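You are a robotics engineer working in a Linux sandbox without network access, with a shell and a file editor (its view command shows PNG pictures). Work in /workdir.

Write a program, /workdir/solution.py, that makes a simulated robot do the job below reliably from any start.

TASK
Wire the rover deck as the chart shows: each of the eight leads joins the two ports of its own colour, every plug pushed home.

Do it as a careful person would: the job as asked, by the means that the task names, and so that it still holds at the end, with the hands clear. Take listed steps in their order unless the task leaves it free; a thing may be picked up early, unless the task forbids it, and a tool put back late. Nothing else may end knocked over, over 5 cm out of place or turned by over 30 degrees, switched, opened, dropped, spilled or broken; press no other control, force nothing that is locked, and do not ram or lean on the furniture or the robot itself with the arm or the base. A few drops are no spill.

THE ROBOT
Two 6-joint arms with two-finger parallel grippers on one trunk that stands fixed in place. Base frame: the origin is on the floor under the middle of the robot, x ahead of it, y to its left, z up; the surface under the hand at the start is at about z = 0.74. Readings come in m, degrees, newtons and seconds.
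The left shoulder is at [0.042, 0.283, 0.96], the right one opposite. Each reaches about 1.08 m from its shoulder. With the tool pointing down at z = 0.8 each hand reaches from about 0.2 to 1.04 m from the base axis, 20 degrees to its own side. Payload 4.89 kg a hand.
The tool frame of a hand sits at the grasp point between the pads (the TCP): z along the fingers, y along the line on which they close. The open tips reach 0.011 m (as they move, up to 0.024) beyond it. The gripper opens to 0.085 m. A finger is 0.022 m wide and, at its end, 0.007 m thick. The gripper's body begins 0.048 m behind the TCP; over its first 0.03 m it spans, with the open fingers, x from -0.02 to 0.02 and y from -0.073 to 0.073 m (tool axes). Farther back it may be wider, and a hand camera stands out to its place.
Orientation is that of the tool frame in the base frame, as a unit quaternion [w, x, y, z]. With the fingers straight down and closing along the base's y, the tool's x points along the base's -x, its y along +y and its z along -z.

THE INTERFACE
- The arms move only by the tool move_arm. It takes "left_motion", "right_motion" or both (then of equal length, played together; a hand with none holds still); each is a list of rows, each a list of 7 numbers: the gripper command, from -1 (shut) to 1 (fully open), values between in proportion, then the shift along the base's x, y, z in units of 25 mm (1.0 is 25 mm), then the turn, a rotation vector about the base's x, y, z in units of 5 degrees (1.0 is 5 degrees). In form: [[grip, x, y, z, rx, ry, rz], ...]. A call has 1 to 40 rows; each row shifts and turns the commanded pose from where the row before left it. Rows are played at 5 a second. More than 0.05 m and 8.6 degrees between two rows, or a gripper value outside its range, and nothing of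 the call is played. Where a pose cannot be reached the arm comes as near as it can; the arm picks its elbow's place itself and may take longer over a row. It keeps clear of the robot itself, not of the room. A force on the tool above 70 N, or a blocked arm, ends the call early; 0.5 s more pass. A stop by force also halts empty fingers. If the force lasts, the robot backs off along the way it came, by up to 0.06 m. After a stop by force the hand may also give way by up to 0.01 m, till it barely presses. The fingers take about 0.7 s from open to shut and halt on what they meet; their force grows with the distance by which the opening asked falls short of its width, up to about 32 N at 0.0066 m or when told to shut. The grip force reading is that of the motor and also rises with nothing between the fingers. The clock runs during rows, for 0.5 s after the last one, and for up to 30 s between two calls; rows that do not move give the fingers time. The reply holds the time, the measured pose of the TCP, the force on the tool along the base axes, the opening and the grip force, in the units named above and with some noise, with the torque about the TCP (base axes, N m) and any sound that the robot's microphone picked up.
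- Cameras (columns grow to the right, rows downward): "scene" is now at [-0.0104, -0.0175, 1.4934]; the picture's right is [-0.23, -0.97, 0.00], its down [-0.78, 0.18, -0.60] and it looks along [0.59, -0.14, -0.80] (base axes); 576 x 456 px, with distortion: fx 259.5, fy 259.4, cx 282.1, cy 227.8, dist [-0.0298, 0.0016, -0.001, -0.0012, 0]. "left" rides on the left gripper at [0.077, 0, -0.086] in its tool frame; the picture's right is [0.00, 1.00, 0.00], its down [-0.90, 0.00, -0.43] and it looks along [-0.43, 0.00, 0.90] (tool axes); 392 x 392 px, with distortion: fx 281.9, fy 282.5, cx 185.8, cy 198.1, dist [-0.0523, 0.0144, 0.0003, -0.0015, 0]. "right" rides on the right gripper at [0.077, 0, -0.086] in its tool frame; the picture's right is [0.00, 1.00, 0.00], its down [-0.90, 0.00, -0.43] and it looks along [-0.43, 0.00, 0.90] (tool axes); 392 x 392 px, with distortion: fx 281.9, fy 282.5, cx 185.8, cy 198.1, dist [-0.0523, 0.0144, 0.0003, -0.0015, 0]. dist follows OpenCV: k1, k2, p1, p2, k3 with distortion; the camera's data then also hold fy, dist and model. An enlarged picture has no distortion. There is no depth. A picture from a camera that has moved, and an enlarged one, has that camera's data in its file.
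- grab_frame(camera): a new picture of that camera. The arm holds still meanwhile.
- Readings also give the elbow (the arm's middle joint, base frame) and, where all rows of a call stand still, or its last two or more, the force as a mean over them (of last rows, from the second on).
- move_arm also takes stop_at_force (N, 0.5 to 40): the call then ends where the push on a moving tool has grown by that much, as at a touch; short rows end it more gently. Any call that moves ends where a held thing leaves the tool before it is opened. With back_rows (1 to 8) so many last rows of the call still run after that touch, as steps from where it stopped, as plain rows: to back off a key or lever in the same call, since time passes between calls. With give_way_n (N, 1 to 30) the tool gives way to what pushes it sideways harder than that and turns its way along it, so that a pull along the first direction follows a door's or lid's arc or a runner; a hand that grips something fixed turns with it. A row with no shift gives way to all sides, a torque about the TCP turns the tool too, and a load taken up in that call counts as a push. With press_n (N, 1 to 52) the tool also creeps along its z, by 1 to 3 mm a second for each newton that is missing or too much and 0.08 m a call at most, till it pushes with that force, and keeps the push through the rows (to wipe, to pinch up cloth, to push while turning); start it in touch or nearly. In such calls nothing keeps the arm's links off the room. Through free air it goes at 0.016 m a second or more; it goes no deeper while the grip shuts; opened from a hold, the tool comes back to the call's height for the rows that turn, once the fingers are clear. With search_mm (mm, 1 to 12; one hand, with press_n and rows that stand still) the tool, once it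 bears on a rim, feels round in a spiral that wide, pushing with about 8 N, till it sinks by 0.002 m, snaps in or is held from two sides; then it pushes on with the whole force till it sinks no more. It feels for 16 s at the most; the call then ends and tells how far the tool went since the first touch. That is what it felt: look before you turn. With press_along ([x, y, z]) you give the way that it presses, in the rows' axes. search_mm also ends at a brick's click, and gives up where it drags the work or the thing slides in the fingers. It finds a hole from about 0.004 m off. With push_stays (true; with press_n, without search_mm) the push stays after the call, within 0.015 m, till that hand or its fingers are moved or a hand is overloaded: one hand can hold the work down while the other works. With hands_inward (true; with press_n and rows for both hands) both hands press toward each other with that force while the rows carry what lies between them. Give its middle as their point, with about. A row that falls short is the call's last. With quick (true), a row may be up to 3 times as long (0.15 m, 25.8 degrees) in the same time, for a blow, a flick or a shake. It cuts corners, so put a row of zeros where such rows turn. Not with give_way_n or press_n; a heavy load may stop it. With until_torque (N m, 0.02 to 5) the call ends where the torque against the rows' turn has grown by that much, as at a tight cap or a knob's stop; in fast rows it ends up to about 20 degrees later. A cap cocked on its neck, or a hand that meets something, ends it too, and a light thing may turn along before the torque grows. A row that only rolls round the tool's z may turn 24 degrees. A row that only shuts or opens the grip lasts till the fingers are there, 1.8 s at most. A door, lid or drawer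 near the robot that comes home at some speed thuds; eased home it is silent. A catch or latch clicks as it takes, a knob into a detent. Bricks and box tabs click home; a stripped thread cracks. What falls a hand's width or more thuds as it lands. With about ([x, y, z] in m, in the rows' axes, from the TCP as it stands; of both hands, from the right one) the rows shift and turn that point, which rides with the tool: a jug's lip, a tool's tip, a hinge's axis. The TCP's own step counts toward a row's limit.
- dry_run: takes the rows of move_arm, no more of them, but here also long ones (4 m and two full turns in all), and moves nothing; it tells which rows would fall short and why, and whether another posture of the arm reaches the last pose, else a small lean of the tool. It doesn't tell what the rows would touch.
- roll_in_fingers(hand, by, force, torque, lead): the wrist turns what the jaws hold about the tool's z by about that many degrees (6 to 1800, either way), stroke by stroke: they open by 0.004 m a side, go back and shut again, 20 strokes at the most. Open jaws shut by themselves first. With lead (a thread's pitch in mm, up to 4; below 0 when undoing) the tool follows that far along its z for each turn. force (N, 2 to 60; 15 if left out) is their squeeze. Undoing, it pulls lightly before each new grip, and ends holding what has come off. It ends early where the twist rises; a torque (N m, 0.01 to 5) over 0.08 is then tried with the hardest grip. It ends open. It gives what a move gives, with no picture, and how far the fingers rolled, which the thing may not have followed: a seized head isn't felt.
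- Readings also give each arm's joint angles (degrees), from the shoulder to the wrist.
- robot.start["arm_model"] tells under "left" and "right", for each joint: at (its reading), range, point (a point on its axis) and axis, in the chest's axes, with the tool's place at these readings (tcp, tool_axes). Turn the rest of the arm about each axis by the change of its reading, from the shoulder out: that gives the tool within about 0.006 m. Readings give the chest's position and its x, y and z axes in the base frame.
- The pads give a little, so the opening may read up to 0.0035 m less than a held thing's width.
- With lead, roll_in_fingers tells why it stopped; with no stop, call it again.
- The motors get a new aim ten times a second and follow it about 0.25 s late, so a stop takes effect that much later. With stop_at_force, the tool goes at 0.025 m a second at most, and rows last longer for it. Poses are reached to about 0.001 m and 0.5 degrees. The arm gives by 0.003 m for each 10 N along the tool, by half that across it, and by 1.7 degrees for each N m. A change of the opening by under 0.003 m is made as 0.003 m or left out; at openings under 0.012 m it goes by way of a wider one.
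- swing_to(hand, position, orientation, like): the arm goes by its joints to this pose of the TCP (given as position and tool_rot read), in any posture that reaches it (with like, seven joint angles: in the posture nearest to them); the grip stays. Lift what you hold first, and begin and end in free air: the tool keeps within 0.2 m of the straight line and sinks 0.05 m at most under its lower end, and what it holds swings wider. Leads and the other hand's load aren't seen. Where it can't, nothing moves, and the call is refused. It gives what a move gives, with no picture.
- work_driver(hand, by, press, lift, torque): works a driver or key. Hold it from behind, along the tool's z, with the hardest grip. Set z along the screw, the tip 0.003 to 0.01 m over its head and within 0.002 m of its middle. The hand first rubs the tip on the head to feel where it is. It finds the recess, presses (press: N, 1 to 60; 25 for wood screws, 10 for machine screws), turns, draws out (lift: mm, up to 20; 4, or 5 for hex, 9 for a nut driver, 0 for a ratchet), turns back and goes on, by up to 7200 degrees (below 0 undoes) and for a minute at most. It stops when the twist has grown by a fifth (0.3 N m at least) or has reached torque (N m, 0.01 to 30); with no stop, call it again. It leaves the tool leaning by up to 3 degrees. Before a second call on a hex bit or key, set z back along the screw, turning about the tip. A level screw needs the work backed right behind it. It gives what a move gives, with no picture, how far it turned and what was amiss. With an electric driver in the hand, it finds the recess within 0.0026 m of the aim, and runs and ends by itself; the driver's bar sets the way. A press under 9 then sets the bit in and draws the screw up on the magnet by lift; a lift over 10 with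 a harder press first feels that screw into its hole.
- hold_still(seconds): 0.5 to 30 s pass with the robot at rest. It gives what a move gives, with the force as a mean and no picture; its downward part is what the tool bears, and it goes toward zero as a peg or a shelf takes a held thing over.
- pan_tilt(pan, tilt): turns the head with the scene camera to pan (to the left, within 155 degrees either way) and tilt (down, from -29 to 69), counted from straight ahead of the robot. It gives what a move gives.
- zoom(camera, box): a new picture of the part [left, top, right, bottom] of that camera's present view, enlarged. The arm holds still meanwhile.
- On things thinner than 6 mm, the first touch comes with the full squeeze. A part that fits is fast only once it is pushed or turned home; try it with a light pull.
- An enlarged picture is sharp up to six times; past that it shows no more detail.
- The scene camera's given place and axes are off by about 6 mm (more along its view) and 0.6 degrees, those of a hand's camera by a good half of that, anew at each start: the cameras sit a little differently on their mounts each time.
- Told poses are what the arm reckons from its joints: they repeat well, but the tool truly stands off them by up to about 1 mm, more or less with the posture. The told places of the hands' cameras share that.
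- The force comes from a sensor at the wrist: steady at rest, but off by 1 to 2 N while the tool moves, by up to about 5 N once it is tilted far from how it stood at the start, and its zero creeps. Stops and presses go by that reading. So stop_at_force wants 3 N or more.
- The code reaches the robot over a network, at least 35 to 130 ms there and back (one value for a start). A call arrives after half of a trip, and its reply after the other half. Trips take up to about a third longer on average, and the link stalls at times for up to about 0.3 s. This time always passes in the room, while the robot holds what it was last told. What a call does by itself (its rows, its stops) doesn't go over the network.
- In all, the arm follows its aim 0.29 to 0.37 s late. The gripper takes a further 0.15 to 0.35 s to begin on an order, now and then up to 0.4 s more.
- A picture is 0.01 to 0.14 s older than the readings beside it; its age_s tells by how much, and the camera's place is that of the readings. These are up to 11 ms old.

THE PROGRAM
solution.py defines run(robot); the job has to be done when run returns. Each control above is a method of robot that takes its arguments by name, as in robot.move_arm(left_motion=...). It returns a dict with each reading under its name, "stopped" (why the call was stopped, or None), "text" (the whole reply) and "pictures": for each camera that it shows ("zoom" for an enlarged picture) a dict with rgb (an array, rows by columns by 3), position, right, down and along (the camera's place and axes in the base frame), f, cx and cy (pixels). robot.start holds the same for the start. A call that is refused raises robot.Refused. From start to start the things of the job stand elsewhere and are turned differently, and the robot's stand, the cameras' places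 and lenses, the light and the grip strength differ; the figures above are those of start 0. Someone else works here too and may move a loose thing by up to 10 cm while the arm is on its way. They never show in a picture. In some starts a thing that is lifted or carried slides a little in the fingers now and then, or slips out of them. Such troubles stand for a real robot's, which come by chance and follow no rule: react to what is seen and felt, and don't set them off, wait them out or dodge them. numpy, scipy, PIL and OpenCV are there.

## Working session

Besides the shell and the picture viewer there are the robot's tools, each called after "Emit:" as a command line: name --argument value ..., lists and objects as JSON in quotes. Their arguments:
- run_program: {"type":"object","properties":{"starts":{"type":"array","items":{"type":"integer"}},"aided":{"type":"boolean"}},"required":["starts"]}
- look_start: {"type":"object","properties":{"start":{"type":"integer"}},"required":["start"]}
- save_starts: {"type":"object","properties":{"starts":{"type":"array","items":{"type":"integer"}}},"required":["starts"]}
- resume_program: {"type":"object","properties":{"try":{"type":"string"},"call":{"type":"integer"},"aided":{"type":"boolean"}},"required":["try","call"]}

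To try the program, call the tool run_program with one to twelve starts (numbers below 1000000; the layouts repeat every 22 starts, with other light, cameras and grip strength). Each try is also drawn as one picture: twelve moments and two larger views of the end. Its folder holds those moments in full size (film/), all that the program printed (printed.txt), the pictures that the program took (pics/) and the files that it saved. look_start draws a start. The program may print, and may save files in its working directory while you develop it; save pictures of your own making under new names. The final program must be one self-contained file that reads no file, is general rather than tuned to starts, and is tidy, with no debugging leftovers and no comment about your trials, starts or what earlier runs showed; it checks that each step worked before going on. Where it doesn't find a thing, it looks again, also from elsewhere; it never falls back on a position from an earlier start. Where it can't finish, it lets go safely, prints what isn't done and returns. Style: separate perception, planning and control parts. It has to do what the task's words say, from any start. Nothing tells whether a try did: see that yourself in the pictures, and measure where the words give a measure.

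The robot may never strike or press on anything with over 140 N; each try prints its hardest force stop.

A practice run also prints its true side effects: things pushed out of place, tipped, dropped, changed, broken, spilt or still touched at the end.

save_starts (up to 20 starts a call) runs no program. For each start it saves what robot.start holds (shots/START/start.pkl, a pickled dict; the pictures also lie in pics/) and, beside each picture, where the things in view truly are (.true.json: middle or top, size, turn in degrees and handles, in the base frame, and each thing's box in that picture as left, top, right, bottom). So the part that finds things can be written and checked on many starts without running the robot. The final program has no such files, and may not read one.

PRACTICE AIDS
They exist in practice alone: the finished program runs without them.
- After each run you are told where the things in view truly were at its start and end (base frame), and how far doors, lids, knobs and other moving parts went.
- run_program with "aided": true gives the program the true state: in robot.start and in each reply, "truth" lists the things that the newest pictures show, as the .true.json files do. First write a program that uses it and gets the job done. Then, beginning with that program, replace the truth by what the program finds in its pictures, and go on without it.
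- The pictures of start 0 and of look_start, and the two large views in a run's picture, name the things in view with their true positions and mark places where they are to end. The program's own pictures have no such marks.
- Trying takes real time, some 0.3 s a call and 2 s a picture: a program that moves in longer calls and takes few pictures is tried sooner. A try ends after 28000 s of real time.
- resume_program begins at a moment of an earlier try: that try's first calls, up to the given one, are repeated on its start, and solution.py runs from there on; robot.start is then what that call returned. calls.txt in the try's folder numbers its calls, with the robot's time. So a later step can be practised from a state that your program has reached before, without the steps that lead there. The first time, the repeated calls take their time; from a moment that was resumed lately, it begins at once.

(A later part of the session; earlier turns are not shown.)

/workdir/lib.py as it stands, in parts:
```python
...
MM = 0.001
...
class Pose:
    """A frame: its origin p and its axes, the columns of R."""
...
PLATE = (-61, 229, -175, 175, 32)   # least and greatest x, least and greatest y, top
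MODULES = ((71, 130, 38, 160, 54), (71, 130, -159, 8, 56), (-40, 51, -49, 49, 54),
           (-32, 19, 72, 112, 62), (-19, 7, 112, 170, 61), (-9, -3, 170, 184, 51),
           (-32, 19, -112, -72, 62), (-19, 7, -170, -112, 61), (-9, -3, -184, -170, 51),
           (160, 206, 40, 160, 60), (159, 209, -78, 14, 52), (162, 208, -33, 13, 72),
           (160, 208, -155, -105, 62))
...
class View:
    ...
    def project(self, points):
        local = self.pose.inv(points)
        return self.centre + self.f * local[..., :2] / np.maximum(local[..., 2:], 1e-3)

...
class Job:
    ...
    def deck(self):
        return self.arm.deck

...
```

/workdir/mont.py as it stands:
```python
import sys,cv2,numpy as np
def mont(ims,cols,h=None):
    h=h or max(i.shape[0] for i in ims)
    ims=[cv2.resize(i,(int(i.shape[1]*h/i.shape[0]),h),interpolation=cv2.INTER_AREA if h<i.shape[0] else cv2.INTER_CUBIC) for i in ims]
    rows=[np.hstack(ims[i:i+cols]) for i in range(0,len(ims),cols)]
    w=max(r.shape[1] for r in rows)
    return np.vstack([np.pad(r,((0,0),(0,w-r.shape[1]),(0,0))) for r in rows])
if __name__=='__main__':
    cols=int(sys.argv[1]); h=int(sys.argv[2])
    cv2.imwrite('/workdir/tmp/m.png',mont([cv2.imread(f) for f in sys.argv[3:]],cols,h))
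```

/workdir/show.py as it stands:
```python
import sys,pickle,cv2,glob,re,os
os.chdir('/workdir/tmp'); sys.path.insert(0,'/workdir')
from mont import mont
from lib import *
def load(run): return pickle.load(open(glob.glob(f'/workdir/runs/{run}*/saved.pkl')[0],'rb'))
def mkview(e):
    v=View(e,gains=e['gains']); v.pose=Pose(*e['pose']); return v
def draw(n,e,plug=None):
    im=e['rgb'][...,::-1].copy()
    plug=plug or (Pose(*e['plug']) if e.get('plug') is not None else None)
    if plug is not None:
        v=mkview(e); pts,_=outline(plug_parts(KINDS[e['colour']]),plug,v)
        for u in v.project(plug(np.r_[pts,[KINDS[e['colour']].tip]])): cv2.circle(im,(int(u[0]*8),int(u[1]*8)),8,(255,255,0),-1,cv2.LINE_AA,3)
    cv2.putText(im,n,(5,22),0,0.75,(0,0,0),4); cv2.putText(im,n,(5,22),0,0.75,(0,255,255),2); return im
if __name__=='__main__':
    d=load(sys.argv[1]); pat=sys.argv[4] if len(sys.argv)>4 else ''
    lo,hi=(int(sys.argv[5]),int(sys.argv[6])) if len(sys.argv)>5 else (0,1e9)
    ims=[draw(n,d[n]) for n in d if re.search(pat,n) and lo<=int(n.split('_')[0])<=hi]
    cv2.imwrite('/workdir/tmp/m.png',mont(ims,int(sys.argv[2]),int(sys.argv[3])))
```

```bash
cd /workdir && grep -v " mv \|spot" runs/011_start30/log.txt | cut -c1-150
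```

```text
[8] deck [378.  76. 740.] 0.663
[15] fit_deck [16, 15, 15] 0.073 [-1.38  1.   -1.83] [-0.2   0.01  0.16] [370.76  75.59 740.16] -0.172
[15] fit_deck [16] 0.025 [-2.33  2.76  5.53] [ 0.03 -0.06 -0.03] [370.76  75.59 740.16] -0.172
[15] ==== PLUG purple 0
[23] located purple [ -64.3 -307.1    3.6] yaw 180 pitch 3 roll -5 1.0
[23] grasp 2.165 ('c(-4.7,25.6) a45 r0', 29, array([-1., 45.,  0.]))
[27] TROUBLE purple the plug slipped out of the fingers
[27] ==== PLUG purple 0
[35] located purple [ -73.1 -306.7    2.7] yaw 179 pitch 2 roll -4 1.0
[35] grasp 2.165 ('c(-4.7,25.6) a45 r0', 29, array([-2., 45.,  0.]))
[39] trail 270
[40] insertion 2.638 [ -0. -45.  -0.]
[44] disc [-0.61  0.98  0.  ] lean 179.828
[45] gap1 [-0.43 -0.28  7.44]
[47] gap3 [-0.74 -0.6   0.74]
[49] ==== PLUG purple 1
[57] located purple [ 260.2 -132.4   10.6] yaw -132 pitch 14 roll -90 0.97
[57] grasp inf None
[57] TROUBLE purple there is no room to take the plug
[57] ==== PLUG pink 0
[65] located pink [ -24.2 -362.1    3.6] yaw 177 pitch 1 roll -2 0.994
[65] grasp 11.671 ('c(-2.5,25.9) a55 r0', 29, array([-3., 35.,  0.]))
[69] trail 270
[70] insertion 1.061 [ -0. -55.  -0.]
[74] disc [-1.05  0.78  0.  ] lean 179.828
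[75] gap1 [ 0.53 -0.58  6.82]
[77] gap3 [-1.17 -0.33  0.32]
[79] ==== PLUG pink 1
[87] located pink [ 228.9 -192.5    7.4] yaw 124 pitch 21 roll 1 0.962
[87] grasp inf None
[87] TROUBLE pink there is no room to take the plug
[87] ==== PLUG pink 1
[95] located pink [ 229.1 -192.5    7.9] yaw 124 pitch 21 roll 0 0.968
[95] grasp inf None
[95] TROUBLE pink there is no room to take the plug
[102] fit_deck [16, 15, 15] 0.06 [-0.08  1.07 -2.32] [ 0.19 -0.06 -0.01] [371.44  75.28 741.03] -0.058
[102] fit_deck [16] 0.028 [-1.32  2.06  5.23] [ 0.05 -0.11 -0.13] [371.44  75.28 741.03] -0.058
[102] ==== PLUG yellow 0
[110] located yellow [-49.9 251.9   4.4] yaw 180 pitch 1 roll -1 1.0
[110] grasp 3.172 ('c(-4.7,24.1) a40 r0', 24, array([-0., 50.,  0.]))
[114] trail 90
[115] insertion 1.044 [ 15. -40.   0.]
[119] disc [ 0.23 -0.08  0.  ] lean -165.058
[120] gap1 [ 0.24 -0.58  8.64]
[122] gap3 [-0.82 -0.97 -0.01]
[124] ==== PLUG yellow 1
[132] located yellow [170.2 198.7  16.1] yaw 129 pitch 51 roll -53 0.97
[132] grasp 7.014 ('c(-4.7,24.1) a40 r15', 19, array([-79.,  -7., -23.]))
[140] measured c(-4.7,24.1) a40 r15 -> c(-5.1,23.8) a43 r15 [0.5  0.41]
[140] insertion 1.113 [ -0. -43.  -0.]
[144] disc [0.07 0.27 0.  ] lean 179.942
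[145] gap1 [ 0.49 -0.73  5.4 ]
[147] gap3 [-1.56 -1.12  0.08]
[149] ==== PLUG red 0
[157] located red [-78.6 351.7   4.2] yaw -180 pitch 3 roll -1 1.0
[157] grasp 8.765 ('c(-4.7,24.1) a40 r0', 24, array([ 0., 50.,  0.]))
[161] trail 105
[162] insertion 2.273 [105. -40.  -0.]
[166] disc [-0.97  0.51  0.  ] lean -75.058
[167] gap1 [ 0.42 -0.46  9.72]
[169] gap3 [ 0.65 -2.34  0.63]
[171] ==== PLUG red 1
[179] located red [166.5 238.5   9.8] yaw 7 pitch 27 roll -2 0.993
[179] grasp 9.477 ('c(-4.7,24.1) a40 r30', 23, array([-151.,   18.,   26.]))
[187] measured c(-4.7,24.1) a40 r30 -> c(-3.1,22.8) a52 r30 [0.29 0.3 ]
[187] insertion 0.054 [ -0. -52.  -0.]
[191] disc [-1.29  0.57  0.  ] lean 179.942
[192] gap1 [-1.06 -0.35  8.78]
[194] gap3 [-0.88 -0.38 -0.97]
[196] ==== PLUG orange 0
[204] located orange [-60.7 291.5   4.5] yaw 179 pitch 1 roll -1 1.0
[204] grasp 1.57 ('c(-3.7,24.5) a45 r0', 24, array([-1., 45.,  0.]))
[208] trail 120
[209] insertion 4.9 [ 15. -45.   0.]
[210] TROUBLE orange the left hand did not arrive: out of reach
[212] ==== PLUG orange 0
[220] located orange [  3.5 254.2  12.3] yaw 170 pitch 36 roll 8 1.0
[220] grasp 0.722 ('c(-1.4,22.3) a45 r0', 24, array([-5.,  9.,  7.]))
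[224] trail 135
[228] measured c(-1.4,22.3) a45 r0 -> c(-1.2,21.2) a48 r0 [0.37 0.42]
[228] insertion 7.041 [ -0. -48.  -0.]
[229] TROUBLE orange the left hand did not arrive: out of reach
[231] ==== PLUG green 0
[239] located green [-48.2 219.2   4.3] yaw 178 pitch 3 roll 1 0.993
[239] grasp 11.838 ('c(1.1,22.3) a75 r0', 24, array([-2., 15.,  0.]))
[243] trail 90
[244] insertion 6.557 [ 45. -75.   0.]
[248] disc False lean -135.058
[249] gap1 [-0.32 -1.26  8.65]
[251] gap3 [-1.81 -2.74 -0.41]
[253] ==== PLUG green 1
[261] located green [ 22.3 206.1  15.2] yaw 178 pitch 44 roll -10 1.0
[261] grasp 0.983 ('c(-2.2,22.0) a40 r0', 24, array([-10.,   5.,  -7.]))
[269] measured c(-2.2,22.0) a40 r0 -> c(-1.8,22.3) a43 r0 [0.39 0.29]
[269] insertion 1.101 [ -0. -43.  -0.]
[273] disc [ 0.19 -0.2   0.  ] lean 179.942
[274] gap1 [ 1.19 -0.65  5.5 ]
[276] gap3 [ 2.28 -0.66 -0.12]
[279] fit_deck [16] 0.025 [-2.33  2.76  5.53] [ 0.03 -0.06 -0.03] [370.76  75.59 740.16] -0.172
[279] ==== PLUG white 0
[287] located white [  58.1 -230.9    4.3] yaw 178 pitch 2 roll -1 0.75
[287] grasp 2.125 ('c(-3.7,24.5) a45 r0', 20, array([-3., 45.,  0.]))
[291] trail 270
[292] insertion 1.171 [ -0. -45.  -0.]
[296] disc [-0.51  0.58  0.  ] lean 179.828
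[297] gap1 [ 0.71 -0.16  6.92]
[298] gap2 [ 0.12 -0.38  0.76]
[300] ==== PLUG white 1
[308] located white [ 157.6 -175.6   46.1] yaw -168 pitch 60 roll -0 1.0
[308] grasp 2.198 ('c(-3.7,24.5) a45 r0', 24, array([ 12., -15.,  -0.]))
[310] TROUBLE white the fingers met something above the plug
[310] ==== PLUG white 1
[318] located white [ 157.7 -175.5   45.5] yaw -167 pitch 60 roll -1 1.0
[318] grasp 2.479 ('c(-3.7,24.5) a45 r0', 20, array([ 12., -15.,  -0.]))
[320] TROUBLE white the fingers met something above the plug
[320] ==== PLUG blue 0
[328] located blue [ -48.9 -194.9    4.3] yaw 179 pitch 1 roll 0 1.0
[328] grasp inf None
[332] located blue [ 198.9 -197.7    4.5] yaw -1 pitch -0 roll 1 1.0
[332] grasp 11.78 ('c(-6.0,26.9) a45 r-15', 19, array([165.,  43., -21.]))
[334] TROUBLE blue the fingers met something above the plug
[334] ==== PLUG blue 0
[342] located blue [ -48.7 -194.9    4.3] yaw 179 pitch 1 roll 0 1.0
[342] grasp inf None
[346] located blue [ 198.7 -197.7    4.5] yaw -1 pitch 0 roll -0 1.0
[346] grasp 11.78 ('c(-6.0,26.9) a45 r-15', 19, array([165.,  43., -21.]))
[348] TROUBLE blue the fingers met something above the plug
[356] real time 745.805 cpu 40.558
```

```bash
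cd /workdir && grep -v " mv \|spot" runs/011_start2/log.txt | cut -c1-150
```

```text
[8] deck [562. -28. 740.] 0.627
[15] fit_deck [16, 15, 16] 0.04 [-1.48  0.31 -2.4 ] [ 0.01  0.02 -0.01] [571.26 -25.19 739.98] 0.023
[15] fit_deck [16] 0.025 [ 1.55 -3.36 -7.63] [ 0.34 -0.23  0.36] [571.26 -25.19 739.98] 0.023
[15] ==== PLUG purple 0
[23] located purple [ -10.9 -293.5    4.1] yaw -180 pitch 3 roll -5 1.0
[23] grasp 2.171 ('c(-4.7,25.6) a45 r0', 29, array([ 0., 45.,  0.]))
[27] trail 270
[28] insertion 2.551 [  0. -45.  -0.]
[32] disc [ 1.58 -0.23  0.  ] lean -179.977
[33] gap1 [-0.49  0.1   8.77]
[35] gap3 [-1.71  0.06 -0.24]
[37] ==== PLUG purple 1
[45] located purple [ 259.8 -152.2   19.3] yaw 118 pitch 59 roll 1 1.0
[45] grasp inf None
[45] TROUBLE purple there is no room to take the plug
[45] ==== PLUG purple 1
[53] located purple [ 259.9 -152.3   19.5] yaw 119 pitch 60 roll 2 1.0
[53] grasp inf None
[53] TROUBLE purple there is no room to take the plug
[53] ==== PLUG pink 0
[61] located pink [  55.4 -276.     4. ] yaw 178 pitch 2 roll -1 0.994
[61] grasp 2.093 ('c(-4.7,25.6) a45 r0', 29, array([-2., 45.,  0.]))
[65] trail 270
[66] insertion 1.015 [  0. -45.  -0.]
[70] disc [ 1.08 -0.25  0.  ] lean -179.977
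[71] gap1 [ 0.52 -0.44  7.14]
[73] gap3 [-1.2  -0.09  1.56]
[75] ==== PLUG pink 1
[83] located pink [ 264.2 -213.    19.5] yaw 126 pitch 58 roll 2 1.0
[83] grasp inf None
[83] TROUBLE pink there is no room to take the plug
[83] ==== PLUG pink 1
[91] located pink [ 264.4 -212.9   19.2] yaw 126 pitch 57 roll 2 0.992
[91] grasp inf None
[91] TROUBLE pink there is no room to take the plug
[98] fit_deck [16, 15, 15] 0.06 [-2.54 -0.35 -5.35] [-0.32  0.27  0.16] [571.21 -24.27 740.44] -0.214
[98] fit_deck [16] 0.028 [-1.42 -3.84 -7.75] [ 0.34 -0.08  0.54] [571.21 -24.27 740.44] -0.214
[98] ==== PLUG yellow 0
[106] located yellow [-20.3 271.    5.4] yaw -163 pitch 2 roll -1 1.0
[106] grasp 1.706 ('c(-3.7,24.5) a45 r0', 24, array([16., 45.,  0.]))
[110] trail 90
[111] insertion 1.007 [ 15. -45.   0.]
[115] disc [1.34 0.77 0.  ] lean -165.214
[116] gap1 [-0.2  -0.1  11.15]
[118] gap3 [-1.31 -0.42  1.53]
[120] ==== PLUG yellow 1
[128] located yellow [173.  215.8  17.3] yaw 102 pitch 49 roll -13 1.0
[128] grasp 0.848 ('c(-1.4,22.3) a45 r0', 24, array([-87.,  -5.,  -9.]))
[136] measured c(-1.4,22.3) a45 r0 -> c(-1.2,23.7) a51 r0 [0.47 0.49]
[136] insertion 1.071 [ -0. -51.   0.]
[140] disc [3.48 0.27 0.  ] lean 179.786
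[141] gap1 [-0.11 -0.15  6.41]
[143] gap3 [-0.93 -0.18  0.85]
[145] ==== PLUG red 0
[153] located red [-70.5 335.9   5.3] yaw -174 pitch 3 roll 0 0.979
[153] grasp 5.713 ('c(-1.7,24.7) a55 r0', 24, array([ 6., 35.,  0.]))
[157] trail 90
[158] insertion 3.029 [-15. -55.   0.]
[162] disc [ 3.73 -0.4   0.  ] lean 164.786
[163] gap1 [-0.22 -0.26  9.12]
[165] gap3 [-2.09  0.43  0.39]
[167] ==== PLUG red 1
[175] located red [229.3 187.2   7.9] yaw 161 pitch 9 roll -1 0.979
[175] grasp inf None
[175] TROUBLE red there is no room to take the plug
[175] ==== PLUG red 1
[183] located red [229.4 187.1   7.6] yaw 161 pitch 9 roll -1 0.993
[183] grasp inf None
[183] TROUBLE red there is no room to take the plug
[183] ==== PLUG orange 0
[191] located orange [ 69.6 277.    5.6] yaw -179 pitch 2 roll -0 1.0
[191] grasp 4.187 ('c(-2.7,24.7) a50 r0', 24, array([ 0., 40.,  0.]))
[195] trail 90
[196] insertion 1.063 [ -0. -50.   0.]
[200] disc [2.65 0.38 0.  ] lean 179.786
[201] gap1 [-0.36 -0.26  7.67]
[203] gap3 [-1.41 -0.24  1.73]
[205] ==== PLUG orange 1
[213] located orange [181.3 184.7  15.6] yaw 174 pitch 48 roll -13 0.892
[213] grasp inf None
[213] TROUBLE orange there is no room to take the plug
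[213] ==== PLUG orange 1
[221] located orange [181.4 184.7  16. ] yaw 174 pitch 48 roll -13 0.899
[221] grasp inf None
[221] TROUBLE orange there is no room to take the plug
[221] ==== PLUG green 0
[229] located green [ -2.3 216.5   4.9] yaw -169 pitch 3 roll 1 0.979
[229] grasp 3.51 ('c(-3.7,24.5) a45 r0', 20, array([11., 45.,  0.]))
[233] trail 90
[234] insertion 1.04 [ 15. -45.   0.]
[238] disc [1.57 0.63 0.  ] lean -165.214
[239] gap1 [-0.8  -0.65  9.76]
[241] gap3 [-1.57 -0.84  1.15]
[243] ==== PLUG green 1
[251] located green [ 70.6 214.8  11.7] yaw 126 pitch 40 roll 11 1.0
[251] grasp 1.006 ('c(-2.2,22.0) a40 r0', 24, array([-46.,   9.,   9.]))
[259] measured c(-2.2,22.0) a40 r0 -> c(-1.8,19.8) a46 r0 [0.49 0.31]
[259] insertion 1.747 [ 60. -46.   0.]
[263] disc [0.36 2.62 0.  ] lean -120.214
[264] gap1 [-0.22 -0.53  9.85]
[266] gap3 [-0.9  -1.86  0.87]
[269] fit_deck [16] 0.025 [ 1.55 -3.36 -7.63] [ 0.34 -0.23  0.36] [571.26 -25.19 739.98] 0.023
[269] ==== PLUG white 0
[277] located white [  39.7 -183.7    5.8] yaw 166 pitch -0 roll 19 0.758
[277] grasp inf None
[281] located white [  -4.5 -127.7   57.4] yaw -88 pitch 14 roll 18 0.785
[281] grasp inf None
[281] slide [-12.94 -48.3    0.  ]
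[295] located white [  37.6 -193.3    4.7] yaw 171 pitch 2 roll -1 0.812
[295] grasp inf None
[299] located white [  -4.4 -127.5   58.4] yaw -88 pitch 16 roll 15 0.807
[299] grasp inf None
[299] slide [-12.94 -48.3    0.  ]
[313] located white [  -4.1 -127.8   57. ] yaw -89 pitch 12 roll 15 0.785
[313] grasp inf None
[317] located white [ 280.9 -233.6    6. ] yaw -13 pitch -2 roll -20 0.748
[317] grasp inf None
[317] TROUBLE white there is no room to take the plug
[317] ==== PLUG white 0
[325] located white [  -4.6 -128.    62.1] yaw -86 pitch 33 roll 11 0.806
[325] grasp 5.015 ('c(-6.0,26.9) a45 r0', 24, array([101.,  11.,   9.]))
[329] TROUBLE white the fingers did not shut on the plug's body
[329] ==== PLUG blue 0
[337] located blue [ -55.5 -213.3    5.3] yaw -178 pitch 2 roll 0 1.0
[337] grasp 11.883 ('c(1.0,19.2) a90 r0', 24, array([2., 0., 0.]))
[341] trail 265
[342] insertion inf None
[345] TROUBLE blue the right hand did not arrive: out of reach
[347] ==== PLUG blue 0
[355] located blue [   3.6 -248.5    4.3] yaw 116 pitch 4 roll 3 1.0
[355] grasp 1.709 ('c(-3.7,24.5) a45 r0', 24, array([-64.,  45.,   0.]))
[359] trail 280
[360] insertion 0.884 [-15. -45.  -0.]
[364] disc [ 1.35 -0.76  0.  ] lean 165.023
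[365] gap1 [ 0.08  0.34 10.48]
[367] gap3 [-1.32  0.21  1.13]
[369] ==== PLUG blue 1
[377] located blue [  59.4 -162.9   43.7] yaw -177 pitch 19 roll -37 0.97
[377] grasp 7.448 ('c(-7.2,26.2) a40 r90', 17, array([42., 13., 51.]))
[385] measured c(-7.2,26.2) a40 r90 -> c(-6.4,26.8) a43 r90 [0.54 0.5 ]
[385] insertion 1.002 [-15. -43.  -0.]
[389] disc [ 1.47 -0.57  0.  ] lean 165.023
[390] gap1 [ 0.6  -0.68  6.37]
[392] gap3 [ 0.05 -0.08  1.02]
[402] real time 755.356 cpu 46.104
```

```bash
cd /workdir && cat > show2.py <<'E'
import sys
from show import *
# usage: cols height run:regex ...
ims=[]
for spec in sys.argv[3:]:
    run,pat=spec.split(':',1); d=load(run)
    ims+=[draw(n,d[n]) for n in d if re.search(pat,n)]
cv2.imwrite('/workdir/tmp/m.png',mont(ims,int(sys.argv[1]),int(sys.argv[2])))
E
python3 show2.py 5 380 '011_start30:^(053|083|128|175|257|304)_wide0|308_close|end|332_close0' '011_start2:^(041|079|171|209|247|273)_wide0|277_close1|slid|end'; grep -A12 "^\[20[89]\]\|^\[308\] grasp\|^\[332\] grasp" runs/011_start30/log.txt | grep " mv " | cut -c1-200 | head -16;  grep "^\[2[4-7]\]" runs/011_start30/log.txt | cut -c1-220; grep "^\[34[2-6]\]\|^\[28[2-7]\]" runs/011_start2/log.txt | cut -c1-200
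```

```text
[208]    mv l 351.0 4 [326.  366.6 826.4] [-1. 45.  0.] F [ 2.5  0.6 -1.4] w 11.9   
[209]    mv l 353.7 10 [ 445.9  345.  1031.7] [-2. 45. -0.] F [ 2.1  0.3 -1.8] w 11.9   
[210]    mv l 357.6 29 [ 410.7  346.  1025.7] [ 38. -39. -34.] F [-3.4  1.9  3.2] w 11.9   
[211]    mv l 363.1 24 [373.9 331.  781.9] [-0. 10. -0.] F [ 1.1 -0.4 -0.1] w 11.9   
[212]    mv l 364.6 2 [373.8 331.  781.9] [-0. 10. -0.] F [0.8 0.1 0. ] w 20.9   
[213]    mv l 367.3 10 [490.  391.9 988.1] [ 0. 23. -9.] F [ 0.9 -0.6 -0.8] w 85.3   
[215]    mv l 368.9 4 [490.3 317.  989.6] [-0. 22.  9.] F [1.2 0.4 0.2] w 85.3   
[217]    mv l 370.6 4 [385.2 292.2 967.5] [ 0. 21. 10.] F [ 2.5  0.2 -0.5] w 85.3   
[219]    mv l 372.4 5 [383.4 386.9 963.8] [  0.  20. -16.] F [ 1.1 -1.3 -0.8] w 85.3   
[309]    mv r 533.4 11 [ 518.4 -102.6  829.2] [ 12. -15.  -0.] F [0.6 0.1 0.2] w 24.1   
[310]    mv r 534.8 7 [ 518.3 -102.6  823.4] [ 12. -15.  -0.] F [ 0.5 -0.2  0.6] w 24.1 s  row 4 (right hand): FORCE
[311]    mv r 537.5 10 [ 496.9 -141.7 1005.6] [ 0. 22.  9.] F [ 0.1 -0.1 -0.7] w 85.3   
[313]    mv r 539.1 4 [ 497.8  -67.4 1004.8] [ 0. 23. -9.] F [ 0.7 -0.8  0.1] w 85.3   
[333]    mv r 570.1 30 [ 553.6 -133.   787.3] [165.  43. -20.] F [0.5 0.4 1. ] w 19.1   
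[334]    mv r 571.4 6 [ 554.8 -132.1  785.8] [165.  43. -21.] F [ 0.  -0.2  1.5] w 19.1 s  row 3 (right hand): FORCE
[335]    mv r 578.0 29 [ 487.6 -243.8  988.8] [-0. 23.  9.] F [ 0.2  0.3 -0.5] w 85.3   
[24]    mv r 31.5 11 [ 320.4 -231.4  786. ] [-1. 45. -0.] F [ 0.4 -1.   0. ] w 28.8   
[25]    mv r 33.4 6 [ 320.8 -231.6  765.7] [-0. 45. -0.] F [ 0.6 -0.4  0.1] w 28.8 s  
[26]    mv r 34.9 2 [ 320.8 -231.7  765.9] [-0. 45. -0.] F [ 0.4 -0.6  0.7] w 17.3   
[27]    mv r 36.4 4 [ 319.9 -231.   826.4] [-0. 45.  0.] F [ 0.6 -0.3 -0.5] w 0.0   row 4 (right hand): the held thing left the tool
[27] TROUBLE purple the plug slipped out of the fingers
[27] ==== PLUG purple 0
[282]    mv r 439.7 2 [ 576.  -199.8 1011.4] [-0. 20. 16.] F [-0.4  0.8 -0.6] w 0.0   
[283]    mv r 443.4 15 [ 609.1 -216.1  787.8] [76.  1.  0.] F [ 0.2 -0.1  0.2] w 0.0   
[284]    mv r 445.6 7 [ 609.  -215.3  775.9] [76.  0.  0.] F [ 0.8 -0.3  1. ] w 0.0 s  row 7 (right hand): FORCE
[285]    mv r 448.5 11 [ 596.6 -263.5  769. ] [76. -0. -0.] F [ 0.1  0.4 -0.1] w 0.0 p  
[287]    mv r 449.7 2 [ 596.6 -263.4  819.2] [76. -0. -0.] F [ 0.4  0.4 -0.7] w 0.0   
[342]    mv r 529.6 11 [ 637.2 -295.5 1028.7] [ 2. -0.  0.] F [-0.2 -0.4 -0.6] w 12.0   
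[342] insertion inf None
[343]    mv r 533.9 17 [ 512.4 -185.   819.7] [-0. 25. -0.] F [0.4 0.7 0.5] w 12.0   
[344]    mv r 537.2 13 [ 500.2 -185.5  783.4] [-0. 24. -0.] F [ 3.1  0.9 17.3] w 12.0 s  
[345]    mv r 540.5 13 [ 508.  -185.3 1019.7] [ 0. 26.  0.] F [ 0.5  0.3 -1.1] w 12.0   
[345] TROUBLE blue the right hand did not arrive: out of reach
[346]    mv r 546.8 28 [ 574.2 -280.4  781.8] [ 0. 10.  0.] F [ 0.4 -0.3  0.1] w 12.0   
```

View /workdir/tmp/m.png

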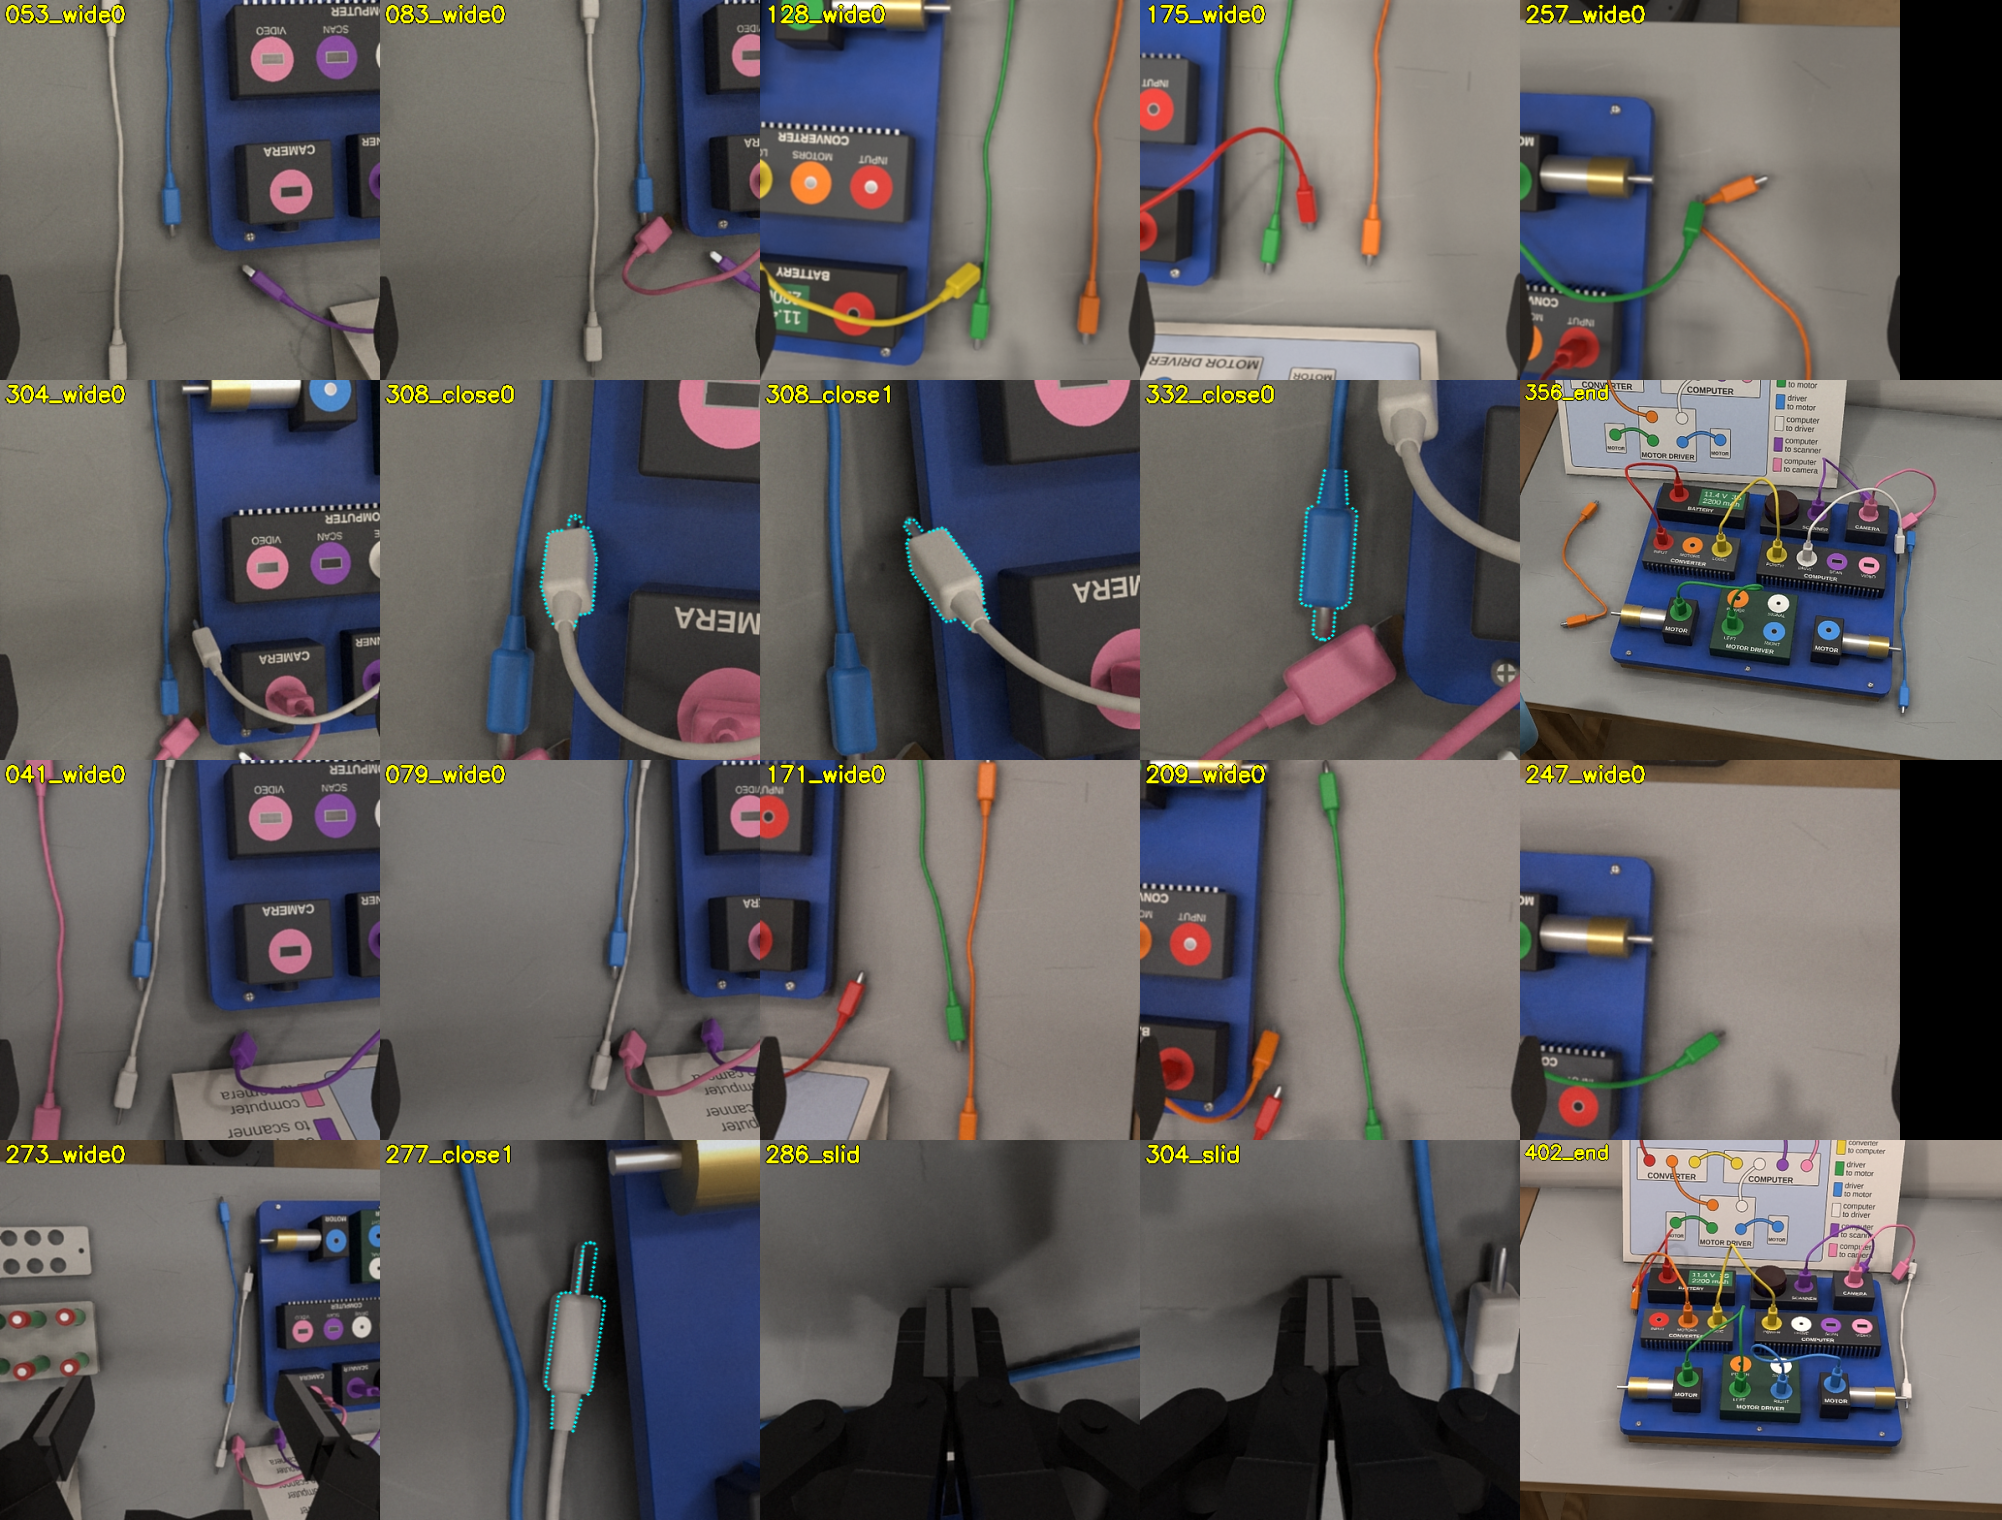

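```bash
cd /workdir && cat > t_x.py <<'E'
from show import *
d=load('011_start2'); d2=load('011_start30')
ims=[]
for e in (d['273_wide1'],d2['304_wide0'],d2['128_wide1'],d2['257_wide1'],d['373_wide0'],d2['053_wide1']):
    v=mkview(e); deck=Pose(*e['deck']); im=cv2.resize(e['rgb'][...,::-1],None,fx=2,fy=2,interpolation=cv2.INTER_CUBIC); im=np.uint8(255*(im/255)**0.6)
    for x0,x1,y0,y1,t in (PLATE,*MODULES):
        P=(v.project(deck(np.array([[x0,y0,t],[x1,y0,t],[x1,y1,t],[x0,y1,t]])*MM))+0.5)*2-0.5
        cv2.polylines(im,[np.int32(P*8)],True,(0,255,255),1,cv2.LINE_AA,3)
    ims.append(im)
cv2.imwrite('m.png',mont(ims,3,620))
E
python3 t_x.py
```

```text
(no output)
```

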